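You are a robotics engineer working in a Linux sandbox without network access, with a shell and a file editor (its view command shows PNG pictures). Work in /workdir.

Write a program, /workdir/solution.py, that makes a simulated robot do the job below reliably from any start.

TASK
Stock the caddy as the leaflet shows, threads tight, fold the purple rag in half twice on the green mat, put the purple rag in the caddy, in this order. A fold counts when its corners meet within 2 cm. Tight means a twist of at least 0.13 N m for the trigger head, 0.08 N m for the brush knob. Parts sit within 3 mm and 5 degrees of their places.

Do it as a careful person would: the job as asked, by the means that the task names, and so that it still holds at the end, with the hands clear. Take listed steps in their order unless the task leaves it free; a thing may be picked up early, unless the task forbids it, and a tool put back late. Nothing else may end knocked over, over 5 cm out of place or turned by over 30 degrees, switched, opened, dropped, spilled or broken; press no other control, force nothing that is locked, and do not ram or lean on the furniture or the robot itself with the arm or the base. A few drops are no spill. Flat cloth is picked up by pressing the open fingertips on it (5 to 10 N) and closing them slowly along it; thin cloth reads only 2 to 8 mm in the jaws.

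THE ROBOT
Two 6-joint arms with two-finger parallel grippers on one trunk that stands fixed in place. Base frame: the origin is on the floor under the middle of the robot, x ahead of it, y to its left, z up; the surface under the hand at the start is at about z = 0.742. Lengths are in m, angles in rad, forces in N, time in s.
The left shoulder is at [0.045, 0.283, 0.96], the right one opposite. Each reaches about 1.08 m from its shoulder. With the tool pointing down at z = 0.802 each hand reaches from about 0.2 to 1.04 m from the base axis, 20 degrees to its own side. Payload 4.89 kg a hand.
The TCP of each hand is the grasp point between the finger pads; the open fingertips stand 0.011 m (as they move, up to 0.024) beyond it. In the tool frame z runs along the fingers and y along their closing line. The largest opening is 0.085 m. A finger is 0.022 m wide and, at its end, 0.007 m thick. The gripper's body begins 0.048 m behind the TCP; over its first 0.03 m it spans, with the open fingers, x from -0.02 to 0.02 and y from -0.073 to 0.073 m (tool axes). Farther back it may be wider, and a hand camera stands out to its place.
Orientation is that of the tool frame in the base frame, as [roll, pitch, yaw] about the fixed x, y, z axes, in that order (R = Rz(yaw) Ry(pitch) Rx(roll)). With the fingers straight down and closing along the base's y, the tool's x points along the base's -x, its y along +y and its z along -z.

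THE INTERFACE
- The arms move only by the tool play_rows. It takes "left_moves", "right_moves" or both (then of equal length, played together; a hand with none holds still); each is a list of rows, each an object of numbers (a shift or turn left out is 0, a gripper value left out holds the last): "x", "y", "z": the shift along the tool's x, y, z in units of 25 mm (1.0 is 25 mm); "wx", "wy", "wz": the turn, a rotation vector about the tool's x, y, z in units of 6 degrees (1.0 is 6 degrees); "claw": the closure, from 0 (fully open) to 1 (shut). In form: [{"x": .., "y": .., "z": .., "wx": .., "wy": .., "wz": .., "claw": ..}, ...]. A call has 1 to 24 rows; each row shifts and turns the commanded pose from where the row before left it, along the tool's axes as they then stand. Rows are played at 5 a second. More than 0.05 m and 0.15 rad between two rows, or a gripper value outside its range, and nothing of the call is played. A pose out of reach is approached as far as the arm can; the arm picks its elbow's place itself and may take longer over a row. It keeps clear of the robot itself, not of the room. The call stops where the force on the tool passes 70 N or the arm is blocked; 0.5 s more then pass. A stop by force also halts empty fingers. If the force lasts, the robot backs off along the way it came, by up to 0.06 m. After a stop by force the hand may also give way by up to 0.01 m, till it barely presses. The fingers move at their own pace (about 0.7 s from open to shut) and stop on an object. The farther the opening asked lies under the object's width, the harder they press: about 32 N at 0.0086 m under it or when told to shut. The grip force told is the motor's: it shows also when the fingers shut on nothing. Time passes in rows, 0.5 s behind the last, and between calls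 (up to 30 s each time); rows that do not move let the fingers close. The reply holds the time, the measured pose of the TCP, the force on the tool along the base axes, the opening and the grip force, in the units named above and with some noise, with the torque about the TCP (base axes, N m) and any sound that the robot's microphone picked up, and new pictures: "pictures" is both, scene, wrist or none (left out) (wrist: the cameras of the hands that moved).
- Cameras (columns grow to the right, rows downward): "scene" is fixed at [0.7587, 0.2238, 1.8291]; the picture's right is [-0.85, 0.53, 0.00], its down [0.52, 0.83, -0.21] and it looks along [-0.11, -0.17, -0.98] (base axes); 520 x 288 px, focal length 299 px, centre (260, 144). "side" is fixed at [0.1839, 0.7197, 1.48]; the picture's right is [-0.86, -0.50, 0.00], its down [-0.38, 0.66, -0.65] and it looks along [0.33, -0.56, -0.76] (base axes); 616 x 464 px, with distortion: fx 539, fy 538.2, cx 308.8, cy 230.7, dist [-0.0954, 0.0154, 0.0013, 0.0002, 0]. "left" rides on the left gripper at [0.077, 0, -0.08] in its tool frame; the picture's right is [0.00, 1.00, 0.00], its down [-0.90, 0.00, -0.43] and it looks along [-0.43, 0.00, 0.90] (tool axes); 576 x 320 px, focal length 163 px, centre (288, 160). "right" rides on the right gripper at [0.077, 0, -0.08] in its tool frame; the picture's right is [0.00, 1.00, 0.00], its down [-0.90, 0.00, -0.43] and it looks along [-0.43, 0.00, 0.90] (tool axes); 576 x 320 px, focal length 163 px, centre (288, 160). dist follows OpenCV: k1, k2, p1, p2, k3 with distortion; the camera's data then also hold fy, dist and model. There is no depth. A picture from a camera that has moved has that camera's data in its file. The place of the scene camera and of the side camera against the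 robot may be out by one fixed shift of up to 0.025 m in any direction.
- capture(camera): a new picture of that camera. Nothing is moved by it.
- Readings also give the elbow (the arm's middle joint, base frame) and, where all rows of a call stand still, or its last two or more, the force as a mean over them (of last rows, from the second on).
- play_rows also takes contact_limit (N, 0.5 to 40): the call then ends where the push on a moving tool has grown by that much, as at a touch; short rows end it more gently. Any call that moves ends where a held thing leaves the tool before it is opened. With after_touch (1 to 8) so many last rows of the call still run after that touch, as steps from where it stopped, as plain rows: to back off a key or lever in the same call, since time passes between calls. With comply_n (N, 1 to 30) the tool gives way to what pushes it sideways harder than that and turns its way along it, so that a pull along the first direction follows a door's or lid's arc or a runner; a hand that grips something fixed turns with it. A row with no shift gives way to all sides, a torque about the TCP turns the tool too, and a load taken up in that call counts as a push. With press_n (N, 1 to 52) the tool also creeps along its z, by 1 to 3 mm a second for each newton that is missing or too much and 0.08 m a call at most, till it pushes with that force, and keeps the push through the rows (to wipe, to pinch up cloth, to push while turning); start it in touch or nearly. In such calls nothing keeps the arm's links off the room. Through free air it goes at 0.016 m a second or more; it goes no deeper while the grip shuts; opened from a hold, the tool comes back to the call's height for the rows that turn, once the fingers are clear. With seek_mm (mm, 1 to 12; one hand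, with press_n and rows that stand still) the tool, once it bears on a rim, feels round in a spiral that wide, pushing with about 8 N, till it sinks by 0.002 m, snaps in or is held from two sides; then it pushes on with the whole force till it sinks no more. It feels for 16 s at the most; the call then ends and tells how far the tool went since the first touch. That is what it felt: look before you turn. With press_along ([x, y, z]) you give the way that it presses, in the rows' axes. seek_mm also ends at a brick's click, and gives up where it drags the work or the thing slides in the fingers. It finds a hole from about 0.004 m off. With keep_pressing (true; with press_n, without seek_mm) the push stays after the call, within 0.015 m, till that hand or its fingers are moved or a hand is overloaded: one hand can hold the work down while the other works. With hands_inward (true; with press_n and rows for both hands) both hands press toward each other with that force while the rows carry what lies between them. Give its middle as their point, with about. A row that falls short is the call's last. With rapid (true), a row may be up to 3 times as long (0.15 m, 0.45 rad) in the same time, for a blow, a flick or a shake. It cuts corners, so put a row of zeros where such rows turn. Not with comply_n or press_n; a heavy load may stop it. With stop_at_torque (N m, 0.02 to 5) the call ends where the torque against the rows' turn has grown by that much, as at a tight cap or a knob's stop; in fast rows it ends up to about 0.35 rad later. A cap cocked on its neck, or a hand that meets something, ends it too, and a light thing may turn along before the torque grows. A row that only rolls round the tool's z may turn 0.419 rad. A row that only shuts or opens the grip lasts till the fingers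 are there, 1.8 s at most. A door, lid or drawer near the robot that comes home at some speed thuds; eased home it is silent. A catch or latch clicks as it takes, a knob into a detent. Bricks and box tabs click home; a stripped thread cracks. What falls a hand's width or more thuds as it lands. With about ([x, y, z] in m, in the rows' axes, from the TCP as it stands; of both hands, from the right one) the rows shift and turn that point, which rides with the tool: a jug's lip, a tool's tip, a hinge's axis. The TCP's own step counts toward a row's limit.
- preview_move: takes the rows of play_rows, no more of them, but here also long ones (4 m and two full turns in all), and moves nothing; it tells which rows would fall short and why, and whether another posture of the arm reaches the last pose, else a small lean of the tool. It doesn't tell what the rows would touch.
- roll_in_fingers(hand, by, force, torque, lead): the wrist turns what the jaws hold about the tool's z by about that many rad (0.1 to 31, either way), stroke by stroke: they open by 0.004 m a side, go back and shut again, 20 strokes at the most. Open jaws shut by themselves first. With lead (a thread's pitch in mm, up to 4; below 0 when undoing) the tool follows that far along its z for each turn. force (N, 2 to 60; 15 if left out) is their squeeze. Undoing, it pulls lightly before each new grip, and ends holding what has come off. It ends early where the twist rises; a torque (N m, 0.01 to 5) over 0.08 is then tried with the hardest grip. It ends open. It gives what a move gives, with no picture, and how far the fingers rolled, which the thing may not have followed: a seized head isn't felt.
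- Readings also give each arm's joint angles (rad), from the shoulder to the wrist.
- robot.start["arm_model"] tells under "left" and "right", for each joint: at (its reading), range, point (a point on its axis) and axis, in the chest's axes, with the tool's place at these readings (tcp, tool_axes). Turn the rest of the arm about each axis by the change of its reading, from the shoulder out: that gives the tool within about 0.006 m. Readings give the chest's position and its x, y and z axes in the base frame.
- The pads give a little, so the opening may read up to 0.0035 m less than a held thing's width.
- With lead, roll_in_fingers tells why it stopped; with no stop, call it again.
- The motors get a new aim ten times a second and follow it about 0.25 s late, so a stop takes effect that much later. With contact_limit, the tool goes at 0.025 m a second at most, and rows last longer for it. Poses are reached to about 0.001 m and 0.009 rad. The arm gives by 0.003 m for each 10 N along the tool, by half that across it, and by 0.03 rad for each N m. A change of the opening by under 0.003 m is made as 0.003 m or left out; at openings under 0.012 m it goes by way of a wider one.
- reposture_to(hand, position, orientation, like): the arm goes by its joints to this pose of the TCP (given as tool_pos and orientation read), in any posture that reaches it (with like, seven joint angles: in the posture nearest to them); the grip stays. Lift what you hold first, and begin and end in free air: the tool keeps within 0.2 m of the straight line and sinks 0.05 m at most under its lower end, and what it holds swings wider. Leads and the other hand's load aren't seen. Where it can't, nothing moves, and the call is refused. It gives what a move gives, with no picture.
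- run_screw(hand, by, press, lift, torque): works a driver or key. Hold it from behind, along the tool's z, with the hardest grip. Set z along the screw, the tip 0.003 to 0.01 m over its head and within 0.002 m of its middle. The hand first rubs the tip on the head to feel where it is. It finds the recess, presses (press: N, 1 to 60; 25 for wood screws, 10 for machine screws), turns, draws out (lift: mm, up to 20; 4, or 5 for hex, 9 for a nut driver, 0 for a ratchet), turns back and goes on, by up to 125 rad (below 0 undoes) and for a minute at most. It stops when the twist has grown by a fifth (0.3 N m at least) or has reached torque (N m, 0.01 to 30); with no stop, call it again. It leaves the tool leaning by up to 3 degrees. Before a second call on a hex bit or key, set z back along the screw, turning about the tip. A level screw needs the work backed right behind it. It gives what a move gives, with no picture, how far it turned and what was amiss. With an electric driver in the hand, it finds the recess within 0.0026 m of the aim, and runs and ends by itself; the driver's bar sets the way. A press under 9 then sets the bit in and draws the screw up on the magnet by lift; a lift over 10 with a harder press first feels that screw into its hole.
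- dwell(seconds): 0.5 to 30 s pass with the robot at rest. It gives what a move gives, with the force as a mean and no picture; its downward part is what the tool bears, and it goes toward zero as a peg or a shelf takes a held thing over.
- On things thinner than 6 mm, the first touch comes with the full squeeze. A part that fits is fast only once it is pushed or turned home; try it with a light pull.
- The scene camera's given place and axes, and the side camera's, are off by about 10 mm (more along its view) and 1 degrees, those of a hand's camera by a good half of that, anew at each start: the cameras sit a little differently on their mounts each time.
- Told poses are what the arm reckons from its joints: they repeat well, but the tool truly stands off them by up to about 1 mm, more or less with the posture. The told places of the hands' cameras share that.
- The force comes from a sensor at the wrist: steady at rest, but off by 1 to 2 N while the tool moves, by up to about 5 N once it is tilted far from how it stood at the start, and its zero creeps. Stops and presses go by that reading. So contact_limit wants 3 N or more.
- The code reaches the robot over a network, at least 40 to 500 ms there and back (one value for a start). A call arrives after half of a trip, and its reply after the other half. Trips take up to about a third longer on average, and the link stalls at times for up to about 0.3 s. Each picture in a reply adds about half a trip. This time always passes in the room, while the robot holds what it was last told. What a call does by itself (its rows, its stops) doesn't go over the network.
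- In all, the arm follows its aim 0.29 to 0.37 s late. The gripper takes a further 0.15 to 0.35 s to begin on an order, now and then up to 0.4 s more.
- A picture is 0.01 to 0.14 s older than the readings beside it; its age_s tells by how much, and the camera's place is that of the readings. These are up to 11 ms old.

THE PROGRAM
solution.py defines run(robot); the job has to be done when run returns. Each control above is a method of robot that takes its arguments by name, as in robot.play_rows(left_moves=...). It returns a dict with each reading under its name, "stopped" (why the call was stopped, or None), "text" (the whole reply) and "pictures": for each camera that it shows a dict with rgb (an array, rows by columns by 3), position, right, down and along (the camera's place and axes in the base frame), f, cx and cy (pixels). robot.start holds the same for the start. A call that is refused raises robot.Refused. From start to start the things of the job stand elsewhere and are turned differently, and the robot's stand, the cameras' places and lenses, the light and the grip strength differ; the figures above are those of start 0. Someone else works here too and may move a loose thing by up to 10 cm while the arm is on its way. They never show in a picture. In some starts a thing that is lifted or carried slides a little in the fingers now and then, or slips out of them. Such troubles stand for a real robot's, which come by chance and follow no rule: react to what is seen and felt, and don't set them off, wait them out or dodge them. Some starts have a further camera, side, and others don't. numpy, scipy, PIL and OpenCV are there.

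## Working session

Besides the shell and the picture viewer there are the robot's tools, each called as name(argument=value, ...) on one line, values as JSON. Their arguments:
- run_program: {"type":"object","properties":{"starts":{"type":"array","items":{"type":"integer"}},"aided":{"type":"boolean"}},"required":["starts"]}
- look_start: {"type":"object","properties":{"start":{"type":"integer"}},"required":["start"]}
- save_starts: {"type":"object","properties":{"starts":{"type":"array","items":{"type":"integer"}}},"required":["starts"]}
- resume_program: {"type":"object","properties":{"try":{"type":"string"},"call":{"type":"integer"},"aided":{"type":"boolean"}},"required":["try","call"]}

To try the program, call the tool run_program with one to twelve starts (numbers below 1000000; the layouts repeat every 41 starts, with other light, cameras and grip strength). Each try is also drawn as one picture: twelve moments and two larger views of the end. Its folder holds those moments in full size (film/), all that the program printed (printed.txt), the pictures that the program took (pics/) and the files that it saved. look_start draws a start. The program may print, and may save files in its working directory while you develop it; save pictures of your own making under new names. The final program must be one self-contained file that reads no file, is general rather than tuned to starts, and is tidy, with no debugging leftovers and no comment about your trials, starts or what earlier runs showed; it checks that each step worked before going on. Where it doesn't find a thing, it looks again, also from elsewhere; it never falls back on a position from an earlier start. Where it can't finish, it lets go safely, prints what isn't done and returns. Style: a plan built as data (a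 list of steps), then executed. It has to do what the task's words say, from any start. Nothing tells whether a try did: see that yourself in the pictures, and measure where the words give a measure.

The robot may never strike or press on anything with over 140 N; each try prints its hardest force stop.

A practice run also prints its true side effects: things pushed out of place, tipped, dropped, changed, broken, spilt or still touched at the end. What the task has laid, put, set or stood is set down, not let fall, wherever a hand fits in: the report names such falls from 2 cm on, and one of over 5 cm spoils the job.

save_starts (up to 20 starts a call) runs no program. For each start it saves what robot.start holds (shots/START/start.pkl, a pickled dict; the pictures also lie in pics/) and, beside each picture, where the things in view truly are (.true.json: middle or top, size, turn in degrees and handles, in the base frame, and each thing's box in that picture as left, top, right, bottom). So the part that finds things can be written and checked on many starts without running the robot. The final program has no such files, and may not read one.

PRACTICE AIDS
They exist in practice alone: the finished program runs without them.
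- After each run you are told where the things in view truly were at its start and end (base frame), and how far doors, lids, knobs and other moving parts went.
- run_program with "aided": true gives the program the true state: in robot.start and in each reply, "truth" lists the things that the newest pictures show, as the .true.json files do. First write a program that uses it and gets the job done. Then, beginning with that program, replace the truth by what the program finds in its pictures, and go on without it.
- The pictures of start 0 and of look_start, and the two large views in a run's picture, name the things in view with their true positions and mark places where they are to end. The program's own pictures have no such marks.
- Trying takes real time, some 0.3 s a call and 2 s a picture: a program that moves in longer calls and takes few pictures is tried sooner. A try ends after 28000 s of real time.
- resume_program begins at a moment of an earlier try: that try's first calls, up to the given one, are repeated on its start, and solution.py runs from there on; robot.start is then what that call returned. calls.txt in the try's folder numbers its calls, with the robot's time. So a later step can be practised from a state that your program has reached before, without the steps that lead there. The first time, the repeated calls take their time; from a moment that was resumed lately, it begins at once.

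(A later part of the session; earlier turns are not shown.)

```bash
cd /workdir; cat src/60_stock.py src/55_planner.py
```

```text
# ---------------------------------------------------------------- stocking the caddy

PICKS = 5
LAST_BIT = 1.0


@dataclass
class Thread:
    """A right-handed thread: its length, the turn in degrees that takes it home, and a twist at which it is surely tight."""
    length: float
    degrees: float
    twist: float


@dataclass
class Stock:
    """A step of the leaflet: a part, and where its foot ends in the caddy.

    Rims are the heights above that end at which it can land if it is off its line, the highest first.
    A sleeve goes over its seat and not into it.
    """
    kind: Kind
    foot: tuple
    rims: tuple
    sleeve: bool = False
    thread: Thread = None

    def __str__(self):
        return f"{'screw on' if self.thread else 'put in'} the {self.kind.name}"

    @property
    def place(self):
        return Pose(self.foot)

    @property
    def entry(self):
        return self.rims[0]

    def twists(self):
        """The turns about its axis with which the part may be set in, so that it ends as the leaflet shows."""
        return [Pose(R=yawed(math.radians(self.thread.degrees))) @ twist if self.thread else twist for twist in self.kind.alike()]

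    def is_lodged(self, bench):
        """Whether the part was last seen in its seat, or on its thread."""
        pose = (bench.things[caddy].pose @ self.place).inverse() @ bench.things[self.kind].pose
        return norm(pose.p[:2]) < 0.005 and pose.tilt < 0.12 and abs(pose.p[2]) < 0.004 + (self.thread.length if self.thread else 0.0)

    def do(self, bench):
        bench.examine(self.kind)
        if self.thread or not self.is_lodged(bench):
            self.fit_in(bench)
        place = Pose(self.foot, yawed((bench.things[caddy].pose.inverse() @ bench.things[self.kind].pose).yaw))
        if not bench.is_seated(self.kind, place):
            raise Trouble(f"the {self.kind.name} isn't at its place")
        bench.seated[self.kind] = place

    def fit_in(self, bench):
        """Take the part to its seat, by way of the table where it has to be stood up or handed on, and drive it home."""
        for _ in range(PICKS):
            carry, lodged = choose_carry(bench, self), self.is_lodged(bench)
            trace("carry", carry)  #D
            arm = carry.arm
            if take(bench, self.kind, carry):
                if carry.home:
                    break
                set_down(bench, arm, carry.end)
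            bench.examine(self.kind)
        else:
            raise Trouble(f"the {self.kind.name} doesn't come within reach of its place")
        if not lodged:
            insert(bench, arm, self, bring_over(bench, arm, self, carry.end))
        if self.thread:
            arm.load.origin = None
            tighten(bench, arm, self, carry.grip, lodged)
        let_go(bench, arm)

    def recover(self, bench):
        """Put down what is still held, and see afresh where everything is."""
        free_hands(bench)
        bench.things.setdefault(self.kind, Sighting(self.kind.shape, bench.things[caddy].pose @ self.place))
        bench.take_stock(bench.tour())


def take(bench, kind, carry):
    """Come up to a part, see that it is still there, and grip it."""
    arm, grip = carry.arm, carry.grip
    bench.body.park(bench.body.other(arm))
    arm.set_opening(grip.opening)
    goal, known = carry.start @ grip.pose, bench.things[kind].pose
    overlap = carry.start(kind.shape.vertices)[:, 2].max() - goal(gripper_shape(grip.opening).vertices)[:, 2].min()
    before = arm.kin.pulled_in(goal.shifted(goal.axis * (overlap + 0.012) / goal.axis[2]))
    arm.travel(before)
    if not bench.shows(arm.look(), kind):
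        if kind.gap(bench.examine(kind).pose, known) > 0.005:
            return False
        bench.body.park(bench.body.other(arm))
        arm.travel(before)
    asked = max(0.0, grip.width - kind.squeeze)
    least = max(grip.width - 0.005, asked + 0.0012)
    if arm.move(goal, step=0.005, contact_limit=6):
        arm.set_opening(asked)
    trace("take", (goal.local(arm.pose.p) * 1000).round(1), arm.opening, grip.width)  #D
    if not least < arm.opening < grip.width + 0.003:
        bench.misses.append(goal)
        arm.set_opening(grip.opening)
        arm.move(before, step=0.02)
        return False
    held = grip.pose.inverse().shifted(-goal.local(arm.pose.p) * [1, 0, 1])
    arm.load = Load(kind.name, least - 0.0005, kind, held, carry.start)
    del bench.things[kind]
    return True


def let_go(bench, arm):
    """Note where the part is, open a little, and draw the fingers back along themselves."""
    kind = arm.load.kind
    bench.things[kind], arm.load = Sighting(kind.shape, arm.held), None
    arm.set_opening(arm.opening + RELEASE + 0.002)
    arm.move(arm.kin.pulled_in(arm.pose.shifted(-0.04 * arm.pose.axis)), step=0.02)


def set_down(bench, arm, end):
    """Set the held part down at this pose, till it is felt to rest there."""
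    arm.travel(arm.holding(end.raised(0.018)))
    arm.move(arm.holding(end.raised(-0.008)), step=0.003, contact_limit=4)
    trace("set down at", round((arm.held.p[2] - end.p[2]) * 1000, 1))  #D
    let_go(bench, arm)


def free_hands(bench):
    """Put a held part back where it came from, or leave it on its thread; lay held cloth down."""
    for arm in bench.body.arms:
        if arm.load and arm.load.origin:
            set_down(bench, arm, arm.load.origin)
        elif arm.load and arm.load.kind:
            let_go(bench, arm)
        elif arm.load:
            drape(bench, arm)


def bring_over(bench, arm, step, end):
    """Bring the held part over its seat, and see that the caddy hasn't moved; gives the part's pose when home."""
    place = bench.things[caddy].pose.inverse() @ end
    for _ in range(3):
        end = bench.things[caddy].pose @ place
        if not arm.kin.reaches(arm.holding(end.raised(step.entry + 0.016))):
            break
        arm.travel(arm.holding(end.raised(step.entry + 0.016)))
        view = arm.look()
        trace("in hand", arm)  #D
        if not bench.caddy_moved(view.without_load()):
            return end
    raise Trouble("the caddy has been moved")


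def insert(bench, arm, step, end):
    """Lower the held part into its seat; where it lands on a rim, feel on which side, and try again a little off that."""
    thread = step.thread.length if step.thread else 0.0
    bottom, enough = end.p[2] + thread, min(step.rims[-1] - thread - 0.0015, 0.006)
    slow_at = np.array([thread, *step.rims]) + end.p[2]
    random, down = np.random.default_rng(len(bench.misses)), (-arm.pose.R[2]).tolist()
    arm.rest(3)
    free_force, free_moment = arm.force, arm.moment
    for _ in range(16):
        heights = [arm.held.p[2]]
        while heights[-1] > bottom - 0.004:
            heights.append(heights[-1] - (0.0018 if abs(slow_at - heights[-1]).min() < 0.006 else 0.0045))
        arm.play(arm.rows([arm.pose.raised(height - heights[0]) for height in heights[1:]]), contact_limit=4)
        trace("  peck left %.1f" % ((arm.held.p[2] - bottom) * 1000), "at", (end.local(arm.held.p) * 1000).round(1)[:2])  #D
        if arm.held.p[2] - bottom < enough:
            return
        arm.rest(8, press_n=6, press_along=down)
        force = arm.force - free_force
        moment = arm.moment - free_moment - np.cross(arm.held.p - arm.pose.p, force)
        trace("     press left %.1f" % ((arm.held.p[2] - bottom) * 1000), force.round(1), "rim", (np.cross(UP, moment) / max(force[2], 1) @ end.R * 1000).round(0)[:2], arm.opening)  #D
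        if force[2] > 2:
            aside = (0.0011 if step.sleeve else -0.0011) * unit(np.cross(UP, moment)) + 0.0004 * random.normal(size=3) * [1, 1, 0]
            arm.move(arm.pose.raised(0.004), arm.pose.raised(0.004).shifted(aside))
    bench.misses.append(arm.pose)
    if step.kind.closed_end:
        # It may be meeting its seat with the closed end.
        arm.load.pose, arm.load.origin = (pose @ end_for_end(step.kind.shape) for pose in (arm.load.pose, arm.load.origin))
    raise Trouble(f"the {step.kind.name} doesn't go into its place")


def screwing(arm, angles):
    """The rows that turn the held part clockwise about the vertical, through these angles from where it is."""
    return arm.rows([arm.pose.turned(yawed(-angle), arm.held.p) for angle in angles])


def holds_against(arm, twist):
    """Turn on by small steps, and tell whether the part comes to hold against this twist, or nearly so while the fingers slide."""
    most, row = 0.0, screwing(arm, [0.0125])
    for _ in range(14):
        arm.play(row)
        most = max(most, (arm.moment - np.cross(arm.held.p - arm.pose.p, arm.force))[2])
        if most >= twist:
            break
    trace("    firm", _, most)  #D
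    return most >= 0.78 * twist


def tighten(bench, arm, step, grip, begun):
    """Screw the held part down, stroke by stroke and slowly toward the end, till the twist tells that it is tight.

    Where that comes before the thread's whole turn, it has to come again at once with a new grip.
    """
    thread, room, begin, tool = step.thread, Room(bench, step.kind), arm.held, arm.pose
    home = (bench.things[caddy].pose @ step.place).p[2]
    whole, down = math.radians(thread.degrees), (-tool.R[2]).tolist()
    ahead, behind = (room.clear_arc(arm, (tool @ grip.pose.inverse()).at_height(home), grip, way) for way in (1, -1))
    stroke = math.pi if step.kind.symmetry else min(ahead + behind, 4.0)
    trace("arc", ahead, behind)  #D
    if not 0.4 < stroke <= ahead + behind:
        raise Trouble(f"there is no room to turn the {step.kind.name}")
    if step.kind.symmetry and not begun:
        # Let go for a moment, so that it settles square on its thread.
        take_anew(arm, [tool.raised(0.001)])
    angle, total, firm = 0.0, 0.0, False
    for _ in range(int((whole + 2 * math.pi) / stroke) + 7):
        before, angles = arm.pose, [0.0]
        while angles[-1] < ahead - angle:
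            angles.append(min(ahead - angle, angles[-1] + (0.04 if begun or total + angles[-1] > whole - LAST_BIT else 0.14)))
        ran = len(angles) < 2 or arm.play(screwing(arm, angles[1:]), press_n=4, press_along=down, stop_at_torque=0.6 * thread.twist)
        trace("  stroke", ran, "total %.0f" % math.degrees(total + (before.yaw - arm.pose.yaw + 0.5) % (2 * math.pi) - 0.5), "z %.1f" % ((arm.held.p[2] - TABLE) * 1000), arm.force, arm.moment, arm.opening)  #D
        firm, was_firm = (not ran or total > whole) and holds_against(arm, thread.twist), firm
        gone = (before.yaw - arm.pose.yaw + 0.5) % (2 * math.pi) - 0.5
        angle, total = angle + gone, total + gone
        if firm and (total > whole - 0.3 or was_firm and gone < 0.5):
            return
        if ran or firm:
            reached, angle = angle, angle - stroke * ran if step.kind.symmetry else ahead - stroke
            sunk = min(begin.p[2] - home, thread.length * total / whole)
            take_anew(arm, [tool.turned(yawed(-back), begin.p).raised(-sunk) for back in np.linspace(reached, angle, 5)[1:]])
    raise Trouble(f"the {step.kind.name} doesn't get tight")


def take_anew(arm, way):
    """Open, go back this way for a new stroke, and grip again; the fingers pass over a part that isn't round."""
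    load, part, arm.load = arm.load, arm.held, None
    lift = 0.03 if load.kind.symmetry and len(way) > 1 else 0.0
    arm.set_opening(arm.opening + RELEASE + 0.002)
    arm.move(*(pose.raised(lift) for pose in (arm.pose, *way)))
    if lift and not arm.move(way[-1], step=0.005, contact_limit=8):
        raise Trouble(f"the fingers didn't get round the {load.name}")
    arm.set_opening(0)
    load.pose, arm.load = Pose(load.pose.p, arm.pose.R.T @ part.R), load
# ---------------------------------------------------------------- choosing grips

STEEPEST = math.radians(62)
RELEASE = 0.008


class Room:
    """The obstacles round a hand, as points; each is drawn down to the table, since the hand comes from above."""

    def __init__(self, bench, kind=None):
        points = np.vstack([thing.pose(thing.shape.surface) for thing in bench.others(kind)])
        points = np.vstack([points - UP * down for down in np.arange(0, 0.2, 0.012)])
        points = points[points[:, 2] > TABLE]
        self.known = points[np.unique(np.rint(points / [0.003, 0.003, 0.008]), axis=0, return_index=True)[1]]
        self.kind, self.clutter, self.mat, self.misses = kind, bench.clutter, bench.mat, bench.misses
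        self.tree = cKDTree(np.vstack([self.known, self.clutter]))

    def admits(self, arm, tool, rise):
        """Whether the arm reaches this pose of the tool, and one so much higher, with its links clear of everything."""
        return (arm.kin.reaches(tool) and arm.kin.reaches(tool.raised(rise))
                and self.tree.query(arm.kin.limbs(tool), distance_upper_bound=0.1)[0].min() > LIMB_RADIUS)

    def gaps(self, pose, opening):
        """How far each piece of the hand stays from the known things, and from the clutter."""
        hand = gripper_shape(opening)
        low, high = hand.vertices.min(0) - 0.025, hand.vertices.max(0) + 0.025
        for points in (self.known, self.clutter):
            local = pose.local(points)
            local = local[((local > low) & (local < high)).all(1)]
            yield np.array([solid.gap(local) for solid in hand.solids])

    def cost(self, arm, pose, grip, opening, rise):
        """How awkward a grip is with the thing at this pose, and the way up from there; infinite if it can't be had."""
        tool = pose @ grip.pose
        slant = math.pi - tool.tilt
        if slant > STEEPEST or tool(gripper_shape(grip.width).vertices)[:, 2].min() < TABLE + 1.5 * MM:
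            return math.inf
        if not self.admits(arm, tool, rise):
            return math.inf
        known, clutter = self.gaps(tool, opening)
        if known.min() < MM:
            return math.inf
        cost = (1 / (1 + np.maximum(np.r_[known, clutter], 0) / 0.006) ** 2).sum() - 300 * np.minimum(clutter, 0).sum()
        cost += 2 * sum(norm(miss.p - tool.p) < 0.02 and miss.axis @ tool.axis > 0.98 for miss in self.misses)
        for back in (0.03, 0.06) if slant > 0.3 else ():
            known, clutter = self.gaps(tool.shifted(-back * tool.axis), opening)
            cost += 200 * np.maximum(0.004 - np.r_[known, clutter], 0).max()
        # Near the end of its reach the arm can't rise straight.
        for lift in (0.07, 0.1, 0.13, 0.16, 0.19):
            above = arm.kin.pulled_in(tool.raised(lift))
            drawn = (above.p - tool.p) * [1, 1, 0]
            if norm(drawn) > 0.002:
                points = pose.raised(lift).shifted(drawn).local(self.known)
                if min(*next(self.gaps(above, opening)), *(solid.gap(points) for solid in self.kind.shape.solids)) < 0.003:
                    return math.inf
                cost += 10 * norm(drawn)
        return cost + 1.5 * slant ** 2 + 0.02 * arm.kin.solve(tool)[1] ** 2

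    def easiest(self, arm, poses, grip, opening, rise=0.05):
        """Of these poses of the thing, the one at which the grip costs least: (cost, pose)."""
        return min(((self.cost(arm, pose, grip, opening, rise), pose) for pose in poses), key=lambda item: item[0])

    def clear_arc(self, arm, pose, grip, way):
        """How far the hand can turn the thing at this pose, clockwise (way 1) or back (way -1)."""
        for angle in np.arange(0.1, 6, 0.1):
            tool = pose.turned(yawed(-way * angle), pose.p) @ grip.pose
            if not self.admits(arm, tool, 0.0) or min(map(min, self.gaps(tool, grip.width + RELEASE + 0.002))) < 0.004:
                break
        return angle - 0.1

    def free_spots(self, arms, count=3):
        """Places on the mat, within these arms' reach, that lie farthest from everything."""
        spots = self.mat(plan_grid(np.arange(-0.12, 0.15, 0.02), np.arange(-0.38, 0.39, 0.02), 0.0)).reshape(-1, 3)
        spots = np.array([spot for spot in spots if all(arm.kin.solve(Pose(spot + UP * 0.2, fingers_down()))[0] > 0.02 for arm in arms)])
        free = cKDTree(self.tree.data[:, :2]).query(spots[:, :2])[0]
        chosen = []
        for spot in spots[np.argsort(-free)]:
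            if all(norm(spot - other) > 0.06 for other in chosen):
                chosen.append(spot)
        return [Pose(spot).at_height(TABLE) for spot in chosen[:count]]


@dataclass
class Carry:
    """A way to move a thing: by which arm and grip, from which pose to which, and whether that is its seat."""
    cost: float
    arm: Arm
    grip: Grip
    start: Pose
    end: Pose
    home: bool


def levelled(kind, pose):
    """The same pose of a round thing, turned about its axis so that its y lies level."""
    if kind.symmetry or pose.tilt < 0.05:
        return pose
    y = unit(np.cross(UP, pose.axis))
    return Pose(pose.p, np.c_[np.cross(y, pose.axis), y, pose.axis])


def resting(kind, spot, R):
    """The thing with this orientation on a spot of the table, turned every way about the vertical."""
    shape = kind.shape
    pose = Pose(spot.p - R @ shape.middle, R).at_height(TABLE - (shape.vertices @ R[2]).min())
    return [pose.turned(yawed(yaw), spot.p) for yaw in np.radians(np.arange(0, 360, 20))]


def choose_carry(bench, seat):
    """The best way to take a part to its seat or, failing that, to a place and pose from which it can get there."""
    kind, room = seat.kind, Room(bench, seat.kind)
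    starts = [levelled(kind, bench.things[kind].pose) @ twist for twist in kind.alike()]
    picks = []
    for arm, grip in itertools.product(bench.body.arms, kind.grips):
        cost, start = room.easiest(arm, starts, grip, grip.opening)
        picks += [(cost + 0.3 * grip.rank, arm, grip, start)] if cost < math.inf else []
    picks.sort(key=lambda pick: pick[0])
    home = bench.things[caddy].pose @ seat.place

    def seated(arm, grip, start):
        if seat.thread and (grip.rank or grip.pose.axis[2] > (-0.999 if kind.symmetry else -0.85)):
            return []
        return starts if seat.is_lodged(bench) else [home @ twist for twist in seat.twists()]

    @functools.cache
    def spots(arm):
        return room.free_spots({arm, bench.body.nearest(home.p)})

    def standing(arm, grip, start):
        return [pose for spot in spots(arm) for pose in resting(kind, spot, np.eye(3))] if kind is not tube else []

    def lying(arm, grip, start):
        up = min((sign * np.cross(UP, grip.pose.R[:, 1]) for sign in (-1, 1)), key=lambda up: up @ grip.pose.axis)
        R = start.R if abs(start.axis[2]) < 0.3 else np.array([UP, np.cross(up, UP), up])
        poses = [pose for spot in spots(arm) for pose in resting(kind, spot, R)]
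        return [pose for pose in poses if can_stand_up(*np.r_[pose.p, turn_vector(pose.R)].round(4))]

    @functools.cache
    def can_stand_up(*place):
        """Whether a hand has an easy grip on the part, lying so, by which it can also hold it upright."""
        poses = [levelled(kind, Pose(place[:3], turn(place[3:]))) @ twist for twist in kind.alike(2)]
        return any(room.easiest(arm, poses, grip, grip.opening)[0] < 3.5
                   for grip in kind.grips if math.pi - grip.pose.tilt < STEEPEST for arm in bench.body.arms)

    for ends in (seated,) if seat.is_lodged(bench) else (seated, standing, lying):
        best = None
        for cost, arm, grip, start in picks:
            if best and cost > best.cost or cost > picks[0][0] + 3:
                break
            poses = ends(arm, grip, start)
            if poses:
                more, end = room.easiest(arm, poses, grip, grip.width + RELEASE, seat.entry + 0.02 if ends is seated else 0.05)
                if ends is seated and seat.thread and more < math.inf:
                    stroke = sum(room.clear_arc(arm, end, grip, way) for way in (1, -1))
                    more += 4 / stroke if stroke > (math.pi if kind.symmetry else 0.6) else math.inf
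                if cost + more < (best.cost if best else math.inf):
                    best = Carry(cost + more, arm, grip, start, end, ends is seated)
        if best:
            return best
    raise Trouble(f"no hand can get at the {kind.name}")
```

```bash
cd /workdir; cat src/50_bench.py src/45_find.py
```

```text
# ---------------------------------------------------------------- what is known of the bench

# Where the left and the right hand look from: x and y from the middle of the mat, and the camera's bearing.
SURVEY = (((-0.08, 0.14, 0), (-0.08, -0.42, 0)), ((0.14, 0.16, 100), (0.14, -0.42, -100)), ((0.17, 0.46, 155), (0.12, -0.12, -155)),
          ((0.02, 0.52, -120), (0.02, -0.1, 120)), ((-0.12, 0.45, -30), (-0.12, -0.15, 30)))
IN_PLACE = (0.002, 0.002, 0.002, 0.02, 0.02, 0.02)
IN_SEAT = (0.003, 0.003, 0.003, 0.05, 0.05, 0.1)


class Bench:
    """The mat, each thing as last seen, the parts seated in the caddy, the clutter, grips that missed, the rag's folds and each step's troubles."""

    def __init__(self, body):
        self.body, self.things, self.seated, self.misses, self.folds = body, {}, {}, [], []
        self.mat = self.clutter = self.rag = None
        self.troubles = Counter()

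    def others(self, kind=None):
        return [thing for other, thing in self.things.items() if other is not kind]

    def note(self, kind, sighting):
        """Keep a sighting; doubtful ones in the same space are dropped, and the seated parts go with the caddy."""
        for other in PARTS:
            rival = self.things.get(other)
            if rival and not kind.flat and rival.merit < min(SURE, sighting.merit):
                if (kind.shape.depth(sighting.pose.local(rival.pose(other.shape.skin))) < -0.002).mean() > 0.03:
                    del self.things[other]
        self.things[kind] = sighting
        for part, place in self.seated.items():
            self.things[part] = Sighting(part.shape, self.things[caddy].pose @ place)

    def tour(self, lift=0.0):
        """Pictures of the whole bench, by both hands, from all round."""
        views = []
        for stops in SURVEY:
            goals = {}
            for arm, (x, y, facing) in zip(self.body.arms, stops):
                pose = arm.kin.pulled_in(Pose(self.mat([x, y, 0.32 + lift]), fingers_down(math.radians(facing))), 0.015)
                goals[arm] = pose if arm.kin.reaches(pose) else arm.kin.upright(pose.p, arm.kin.solve(pose)[1] * 0.9)
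            self.body.travel(goals)
            views += [arm.look() for arm in self.body.arms]
        return views

    def calibrate(self):
        """Find the mat and the caddy, and with them how the cameras sit on the hands; then find all else."""
        arms, pictures = self.body.arms, self.body.robot.start["pictures"]
        first = [View(pictures[arm.side], arm) for arm in arms] + [View(pictures["scene"])]
        self.mat = locate_flat(first, green_mat, range(-20, 21, 4))
        views = self.tour()
        mat = Sighting(MAT, self.mat)
        fit(views, [mat], (12, 8, 5), by_colour=True, arms=arms)
        box = self.recognise(views, caddy)
        fit(views, [mat, box], (6, 4), by_colour=True, arms=arms)
        box = best_fit(views, caddy, [box.pose])
        fit(views, [mat, box], arms=arms)
        self.mat = mat.pose
        self.take_stock(views)
        if self.things[caddy].merit < LIKELY:
            raise Trouble("the caddy is not to be seen")
        fit(views, [mat, *(thing for thing in self.things.values() if thing.merit > SURE)], (2, 1.5, 1.5), arms=arms)
        self.clutter = clutter(views, self.mat, self.others())
        self.rag = rag_outline(self, views, LAYER)

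    def recognise(self, views, kind):
        """The best fit of a thing to these views, wherever it is."""
        hints = [self.things[kind].pose] if kind in self.things else []
        if kind.flat:
            return best_fit(views, kind, [*hints, locate_flat(views, kind, range(0, 180, 4))], self.others(kind))
        if kind is tube and rack in self.things:
            hints.append(self.things[rack].pose @ TUBE_HOLDER)
        best = search(views, kind, self.mat, self.others(kind), hints)
        if kind.ends_alike and hints and kind.gap(best.pose @ end_for_end(kind.shape), hints[0]) < 0.02:
            best.pose = best.pose @ end_for_end(kind.shape)
        return best

    def take_stock(self, views):
        """Find all loose things that these views don't show where they were."""
        for kind in (caddy, rack, *PARTS):
            if kind not in self.seated:
                found = refine(views, kind, self.things[kind].pose, self.others(kind)) if kind in self.things else None
                if not found or found.merit < SURE:
                    found = self.recognise(views, kind)
                if found.merit > LIKELY or kind is caddy:
                    self.note(kind, found)
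                else:
                    self.things.pop(kind, None)

    def handiest(self, point):
        """The arm that is over this point already, else the one whose shoulder is nearer to it."""
        over = [arm for arm in self.body.arms if norm((arm.pose.p - point)[:2]) < 0.08]
        return over[0] if over else self.body.nearest(point)

    def look_round(self, arm, point):
        """Three pictures from round a point, with the hand above everything."""
        self.body.park(self.body.other(arm))
        views, first = [], math.copysign(2.0, arm.roll)
        for roll in (first, 0.0, -first):
            over = arm.aloft(arm.kin.upright(point, roll))
            arm.travel(arm.kin.upright(over([0.02, 0, 0]), roll))
            views.append(arm.look().without_load())
        return views

    def examine(self, kind):
        """Find a thing afresh from close by; if it isn't there, look over the whole bench for it."""
        for attempt in range(4):
            if kind in self.things:
                point = self.things[kind].middle
                found = self.recognise(self.look_round(self.handiest(point), point), kind)
                if found.merit > SURE - 0.04 * attempt:
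                    self.note(kind, found)
                    if norm(found.middle - point) < 0.06:
                        return found
                    continue
            self.take_stock(self.tour(-0.025 * (attempt % 3)))
        raise Trouble(f"the {kind.name} is not to be found")

    def shows(self, view, kind):
        """Whether this one picture bears out the pose of a part."""
        known = self.things[kind].pose
        here = refine([view], kind, known, self.others(kind), (2, 1.5), IN_PLACE)
        return here.score > 0.48 and kind.gap(here.pose, known) < 0.005

    def caddy_moved(self, view):
        """Whether this picture shows the caddy elsewhere than it was; if so, that is noted."""
        known = self.things[caddy].pose
        here = refine([view], caddy, known, self.others(caddy), (2, 1.5))
        found = max(here, self.recognise([view], caddy), key=lambda sighting: sighting.score - 0.05 * (sighting is not here))
        moved = found.merit > LIKELY and caddy.gap(found.pose, known) > 0.004
        if moved:
            self.note(caddy, found)
        return moved

    def see_caddy(self, point):
        """Find the caddy afresh in pictures from round a point of it; gives the pictures."""
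        views = self.look_round(self.handiest(point), point)
        box = self.recognise(views, caddy)
        if box.merit > LIKELY:
            self.note(caddy, box)
        return views

    def is_seated(self, kind, place):
        """Look at the caddy from close by, and tell whether this part sits at its place in it."""
        views = self.see_caddy(self.things[caddy].pose(place.p))
        wanted = self.things[caddy].pose @ place
        found = refine(views, kind, wanted, self.others(kind), play=IN_SEAT)
        self.things[kind] = found
        return found.merit > LIKELY and kind.gap(found.pose, wanted) < 0.005


class Survey:
    """The first step: find the mat and all that stands on and round it."""

    def __str__(self):
        return "look over the bench"

    def do(self, bench):
        bench.calibrate()

    def recover(self, bench):
        for arm in bench.body.arms:
            arm.mount = Pose()
        bench.things.clear()


# ---------------------------------------------------------------- finding things

BENCH = np.array([[-0.26, -0.56], [0.40, 0.62]])
SURE, LIKELY = 0.55, 0.42


def locate_flat(views, kind, yaws):
    """A first guess of a large flat thing's pose: the place and turn that cover most of its colour."""
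    cell, shape = 0.005, kind.shape
    grid = plan_grid(np.arange(-0.2, 1.6, cell), np.arange(-0.9, 0.9, cell), TABLE + shape.vertices[:, 2].mean() / 2)
    worth = np.where(colour_table(*kind.telling), 1.0, -0.6 * colour_table("mat", "grey", "white", "beige"))
    evidence = sum(worth[view.labels_at(grid)] for view in views).astype(np.float32)
    steps = np.arange(-int(shape.radius / cell), int(shape.radius / cell) + 1) * cell
    middle = np.r_[shape.middle[:2], shape.vertices[:, 2].min() + MM]
    found = []
    for yaw in np.radians(yaws):
        footprint = shape.depth(plan_grid(steps, steps, 0.0) @ yawed(yaw) + middle) < 0
        covered = cv2.filter2D(evidence, -1, footprint.astype(np.float32))
        best = np.unravel_index(covered.argmax(), covered.shape)
        found.append((covered[best], Pose(grid[best] - yawed(yaw) @ middle, yawed(yaw)).at_height(TABLE)))
    return max(found, key=lambda item: item[0])[1]


def within_bench(mat, points):
    local = mat.local(points)
    return ((local[..., :2] > BENCH[0]) & (local[..., :2] < BENCH[1])).all(-1)


def seeds(views, kind, colour, allowed, count=6):
    """Points where patches of this colour meet, seen from several places."""
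    number, found = COLOURS.index(colour), []
    heights = TABLE + np.arange(0.002, 0.2, 0.003)
    for view in views:
        mask = (view.labels == number).astype(np.uint8)
        _, patches, stats, _ = cv2.connectedComponentsWithStats(mask, connectivity=4)
        spread = stats[1:, cv2.CC_STAT_AREA] ** 0.5 * (view.pose.p[2] - TABLE) / view.focal
        likely = 1 + np.flatnonzero((spread > kind.shape.radius / 12) & (spread < kind.shape.radius * 5))
        if not len(likely):
            continue
        middles = ndimage.maximum_position(cv2.distanceTransform(mask, cv2.DIST_L2, 3), patches, likely)
        lines = view.on_plane(np.array(middles)[:, None, ::-1], heights)
        labels = np.array([other.labels_at(lines) for other in views])
        weights = np.array([np.linalg.norm(lines - other.pose.p, axis=-1).clip(0.3) / 0.3 for other in views]) ** -4
        hits, seen = labels == number, labels != UNSEEN
        votes = np.where(allowed(lines) & (hits.sum(0) > 1), (hits * weights).sum(0) / ((seen * weights).sum(0) + 0.3), 0)
        votes = ndimage.gaussian_filter1d(votes, 1.5, axis=1) - 0.5 * (heights - TABLE)
        found += [(row.max(), line[row.argmax()]) for row, line in zip(votes, lines) if row.max() > 0.2]
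    chosen = []
    for _, point in sorted(found, key=lambda item: -item[0]):
        if all(norm(point - other) > 0.6 * kind.shape.radius for other in chosen):
            chosen.append(point)
    return chosen[:count]


class Clues:
    """The views nearest to a point, and their pixels of a thing's telling colours round it."""

    def __init__(self, views, kind, point, reach):
        showing = [view for view in views if view.labels_at(point) != UNSEEN]
        self.kind, self.views, self.marks = kind, sorted(showing or views, key=lambda view: norm(view.pose.p - point))[:5], []
        for view in self.views:
            scale, marks = view.pose.local(point)[2] / view.focal, []
            for colour in kind.telling:
                pixels = np.argwhere(view.mask(colour))[:, ::-1]
                pixels = pixels[np.linalg.norm(pixels - view.project(point), axis=1) * scale < reach]
                picks = np.linspace(0, len(pixels) - 1, min(16, len(pixels) // 3)).astype(int)
                marks.append((pixels[picks], kind.looks[:, COLOURS.index(colour)] == 1, scale))
            self.marks.append(marks)

    def merit(self, turns, places):
        """For many poses at once: how well the shape's colours fill its outline, end there, and account for the marks."""
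        kind, shape = self.kind, self.kind.shape
        points = shape.skin[kind.probes] @ turns.transpose(0, 2, 1) + places[:, None]
        normals = shape.skin_normals[kind.probes] @ turns.transpose(0, 2, 1)
        probe = np.arange(len(kind.probes))
        inner = outer = met = inner_count = outer_count = mark_count = 0
        for view, marks in zip(self.views, self.marks):
            uv = view.project(points - 1.5 * MM * normals)
            within, beyond = view.labels_under(uv), view.labels_at(points + 4 * MM * normals)
            facing = (unit(view.pose.p - points) * normals).sum(-1)
            shown, grazing = (facing > -0.1) & (within != UNSEEN), (1 - abs(facing)) ** 2 * (beyond != UNSEEN)
            inner, inner_count = inner + (shown * kind.looks[probe, within]).sum(1), inner_count + shown.sum(1)
            outer, outer_count = outer + (grazing * kind.looks[probe, beyond]).sum(1), outer_count + grazing.sum(1)
            for pixels, alike, scale in marks:
                near = uv[:, alike]
                gaps = ((near ** 2).sum(-1)[..., None] - 2 * near @ pixels.T).min(1) + (pixels ** 2).sum(1)
                met, mark_count = met + (1 / (1 + gaps * (4 * scale / shape.radius) ** 2)).sum(1), mark_count + len(pixels)
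        rise = (turns[:, 2] @ shape.vertices.T).min(1) + places[:, 2] - TABLE
        afloat = np.clip((rise - 0.009) * 3, 0, 0.1) + np.maximum(-rise - 0.002, 0) * 30
        filled = inner / (inner_count + len(probe) / 4) - 0.4 * outer / (outer_count + 1)
        return 0.6 * filled + 0.4 * met / (mark_count + 4) - afloat


def guesses(views, kind, colour, seed, random):
    """The likeliest poses of a thing that has this colour at this point, each with its merit."""
    shape, draws = kind.shape, 6000
    clues = Clues(views, kind, seed, 1.6 * shape.radius)
    ups = unit(random.normal(size=(draws, 3)))
    ups[::2] = unit(np.vstack([np.eye(3), -np.eye(3), [UP] * 3])[random.integers(9, size=draws // 2)] + 0.01 * ups[::2])
    ahead = unit(np.cross(ups, random.normal(size=(draws, 3))))
    turns = np.stack([ahead, np.cross(ups, ahead), ups], 1)
    anchors = shape.skin[random.choice(kind.probes[kind.looks[:, COLOURS.index(colour)] == 1], draws)]
    places = seed - np.einsum("nij,nj->ni", turns, 0.9 * anchors + 0.1 * shape.middle)
    rise = (turns[:, 2] @ shape.vertices.T).min(1) + places[:, 2] - TABLE
    keep = np.argsort(abs(rise - 0.004) + 0.02 * random.random(draws))[:1500]
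    turns, places = turns[keep], places[keep] - UP * np.minimum(rise[keep], 0)[:, None]
    merit = clues.merit(turns, places)
    best = np.argsort(-merit)
    for number, scale in ((24, 0.3), (16, 0.2), (12, 0.15), (8, 0.1), (8, 0.07), (6, 0.05), (6, 0.03)):
        turns, places, tries = turns[best[:number]], places[best[:number]], 32
        steps = random.normal(size=(2, number, tries, 3)) * scale * random.random((2, number, tries, 1))
        steps[:, :, 0] = 0
        middles = np.repeat(places + turns @ shape.middle, tries, 0)
        turns = Rotation.from_rotvec(1.5 * steps[0].reshape(-1, 3)).as_matrix() @ np.repeat(turns, tries, 0)
        places = middles + 0.8 * shape.radius * steps[1].reshape(-1, 3) - turns @ shape.middle
        merit = clues.merit(turns, places)
        best = merit.reshape(number, tries).argmax(1) + tries * np.arange(number)
        best = best[np.argsort(-merit[best])]
    return [(merit[i], Pose(places[i], turns[i])) for i in best]


def refine(views, kind, pose, others=(), reaches=(3, 2, 1.5, 1.5), play=ANY_WAY):
    """Fit a thing from this guess, and judge the fit by its edges and its colours."""
    sighting = Sighting(kind.shape, pose, ON_MAT if kind.flat else play)
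    fit(views, [sighting], reaches, others=others)
    clues = Clues(views, kind, sighting.middle, 1.2 * kind.shape.radius)
    colours = clues.merit(sighting.pose.R[None], sighting.pose.p[None])[0]
    sighting.views = views
    sighting.merit = (sighting.score + colours) / 2 * min(1.0, sighting.seen / 20)
    return sighting


def floor_under(point, others):
    """The height of the mat under a point, or of a low board or floor that lies there."""
    tops = [other.pose(solid.vertices)[:, 2].max() for other in others for solid in other.shape.solids
            if solid.depth(other.pose.local(point * [1, 1, 0] + UP * (TABLE + MM))) < 0]
    return max([top for top in tops if top < TABLE + 0.01], default=TABLE)


def best_fit(views, kind, poses, others=()):
    """The best fit from these guesses, from poses near the best and like it, and from the thing standing there."""
    def merit(sighting):
        return sighting.merit

    random = np.random.default_rng(0)
    best = max((refine(views, kind, pose, others) for pose in poses), key=merit)
    for twin, reaches in itertools.product(kind.twins, ((5, 3, 2, 1.5, 1.5), (3, 2, 1.5, 1.5))):
        best = max(best, refine(views, kind, best.pose @ twin, others, reaches), key=merit)
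    if kind.flat:
        return best
    for _ in range(8):
        spin, shift = random.normal(size=(2, 3)) * [[0.12], [0.002]]
        best = max(best, refine(views, kind, best.pose.turned(turn(spin), best.middle).shifted(shift), others), key=merit)
    if kind.ends_alike and best.pose.axis[2] < 0:
        best.pose = best.pose @ end_for_end(kind.shape)
    upright = best.pose.turned(swing(best.pose.axis, UP), best.middle).at_height(floor_under(best.middle, others))
    standing = refine(views, kind, upright, others, (4, 3, 2, 1.5), STANDING)
    return standing if standing.merit > best.merit - (0.15 if kind.gap(standing.pose, best.pose) < 0.0055 else 0.025) else best


def search(views, kind, mat, others=(), hints=()):
    """Look for a thing anywhere on the bench, in any pose; gives the best fit."""
    def allowed(points):
        free = within_bench(mat, points)
        for other in others:
            near = free & (np.linalg.norm(points - other.middle, axis=-1) < other.shape.radius)
            free[near] = other.shape.depth(other.pose.local(points[near])) > 0.003
        return free

    random = np.random.default_rng(len(views))
    ranked = [item for colour in kind.telling for seed in seeds(views, kind, colour, allowed)
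              for item in guesses(views, kind, colour, seed, random)]
    groups = [[pose] for pose in hints]
    for _, pose in sorted(ranked, key=lambda item: -item[0]):
        middle = pose(kind.shape.middle)
        group = next((group for group in groups if norm(group[0](kind.shape.middle) - middle) < kind.shape.radius), None)
        if group is None:
            groups += [[pose]] if allowed(middle[None])[0] else []
        elif len(group) < 5 and all(kind.gap(pose, other) > 0.005 for other in group):
            group.append(pose)
    best = Sighting(kind.shape, Pose())
    for number, group in enumerate(groups[:7]):
        if number < 3 or best.merit < SURE:
            best = max(best, best_fit(views, kind, group, others), key=lambda sighting: sighting.merit)
    return best


def raised_points(views, mat):
    """Points on whatever stands on the table: for each place, the height at which the pictures agree best."""
    cell, heights = 0.004, np.r_[0:0.06:0.004, 0.06:0.3:0.006]
    ground = mat(plan_grid(*[np.arange(low - 0.05, high + 0.08, cell) for low, high in BENCH.T], 0.0))
    logs = [np.log(view.image + 0.15) for view in views]

    def mean(image):
        return cv2.GaussianBlur(image, (0, 0), 1.5)

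    agreement = []
    for height in heights:
        total, own, count = 0, 0, 0
        for view, image in zip(views, logs):
            uv = view.project(ground + UP * height)
            seen = cv2.erode(view.sees(uv).astype(np.float32), np.ones((5, 5)))
            detail = sample(image, uv)
            detail -= mean(detail)
            detail *= (seen / np.sqrt(mean((detail ** 2).sum(-1)) + 0.02 ** 2))[..., None]
            total, own, count = total + detail, own + (detail ** 2).sum(-1), count + seen
        agreement.append(mean(((total ** 2).sum(-1) - own) / np.maximum(count * (count - 1), 8)))
    agreement = np.array(agreement)
    best, height = agreement.max(0), heights[agreement.argmax(0)]
    sure = (best > 0.4) & (best > agreement[:2].max(0) + 0.15) & (height > 0.01)
    sure &= abs(height - ndimage.median_filter(np.where(sure, height, 0), 5)) < 0.012
    return (ground + UP * height[..., None])[sure]


def leaflet_heights(points, plan):
    """The height over each place of the plan of the board that leans back beyond the mat (all in the mat's frame)."""
    points = points[(points[:, 0] > MAT.vertices[:, 0].max()) & (abs(points[:, 1]) < MAT.vertices[:, 1].max())]
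    if len(points) < 60:
        return 0.0
    terms, random = np.c_[np.ones(len(points)), points[:, 1:]], np.random.default_rng(0)
    planes = [np.linalg.lstsq(terms[picks], points[picks, 0], rcond=None)[0] for picks in random.integers(len(points), size=(200, 3))]
    on_it = max((abs(terms @ plane - points[:, 0]) < 0.005 for plane in planes if plane[2] > 0.2), key=np.sum, default=[])
    if np.sum(on_it) < 50:
        return 0.0
    foot, skew, lean = np.linalg.lstsq(terms[on_it], points[on_it, 0], rcond=None)[0]
    x, y = plan[..., 0], plan[..., 1]
    beside = (y < points[on_it, 1].min() - 0.04) | (y > points[on_it, 1].max() + 0.04)
    return np.where(beside, 0.0, np.clip((x - foot - skew * y) / lean, 0, 0.27))


def mostly(views, points, test):
    """Where most of the views that see these points pass a test, given as a picture for each view."""
    pixels = [view.project(points) for view in views]
    seen = np.array([view.sees(uv) for view, uv in zip(views, pixels)])
    passed = np.array([sample(test(view).astype(np.float32), uv) > 0.5 for view, uv in zip(views, pixels)])
    return (seen & passed).sum(0) > 0.6 * seen.sum(0)


def clutter(views, mat, things):
    """Points on all that stands on the table besides the known things."""
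    cell, points = 0.008, raised_points(views, mat)
    for thing in things:
        points = points[thing.shape.depth(thing.pose.local(points)) > 0.015]
    points = mat.local(points[(points[:, 2] < TABLE + 0.08) | (MAT.depth(mat.local(points) * [1, 1, 0]) > MM)])
    points = points[points[:, 0] > MAT.vertices[:, 0].min() - 0.02]
    plan = plan_grid(*[np.arange(low - 0.06, high + 0.1, cell) for low, high in BENCH.T], 0.0)
    heights = np.zeros(plan.shape[:2])
    np.maximum.at(heights, tuple(np.rint((points - plan[0, 0])[:, :2] / cell).astype(int).T), points[:, 2])
    # Plain dark boxes show their height only here and there.
    dim = mostly(views, mat(plan), lambda view: view.light < TABLE_LIGHT / 2) & (MAT.depth(plan) > 0.01)
    patches, count = ndimage.label(ndimage.binary_opening(dim, np.ones((3, 3))))
    tops = np.r_[0, ndimage.maximum(ndimage.maximum_filter(heights, 3), patches, np.arange(count) + 1)]
    small = np.bincount(patches.ravel()) * cell ** 2 < 0.012
    rag = 0.01 * mostly(views, mat(plan), lambda view: view.mask("purple"))
    heights = np.maximum(np.maximum(heights, (tops * small)[patches]), np.maximum(rag, leaflet_heights(points, plan)))
    lowest = ndimage.minimum_filter(heights, 3)
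    return mat(np.vstack([(plan + UP * (heights - down)[..., None])[heights - down > np.maximum(lowest - cell, 0)]
                          for down in np.arange(0, 0.3, cell)]))
```

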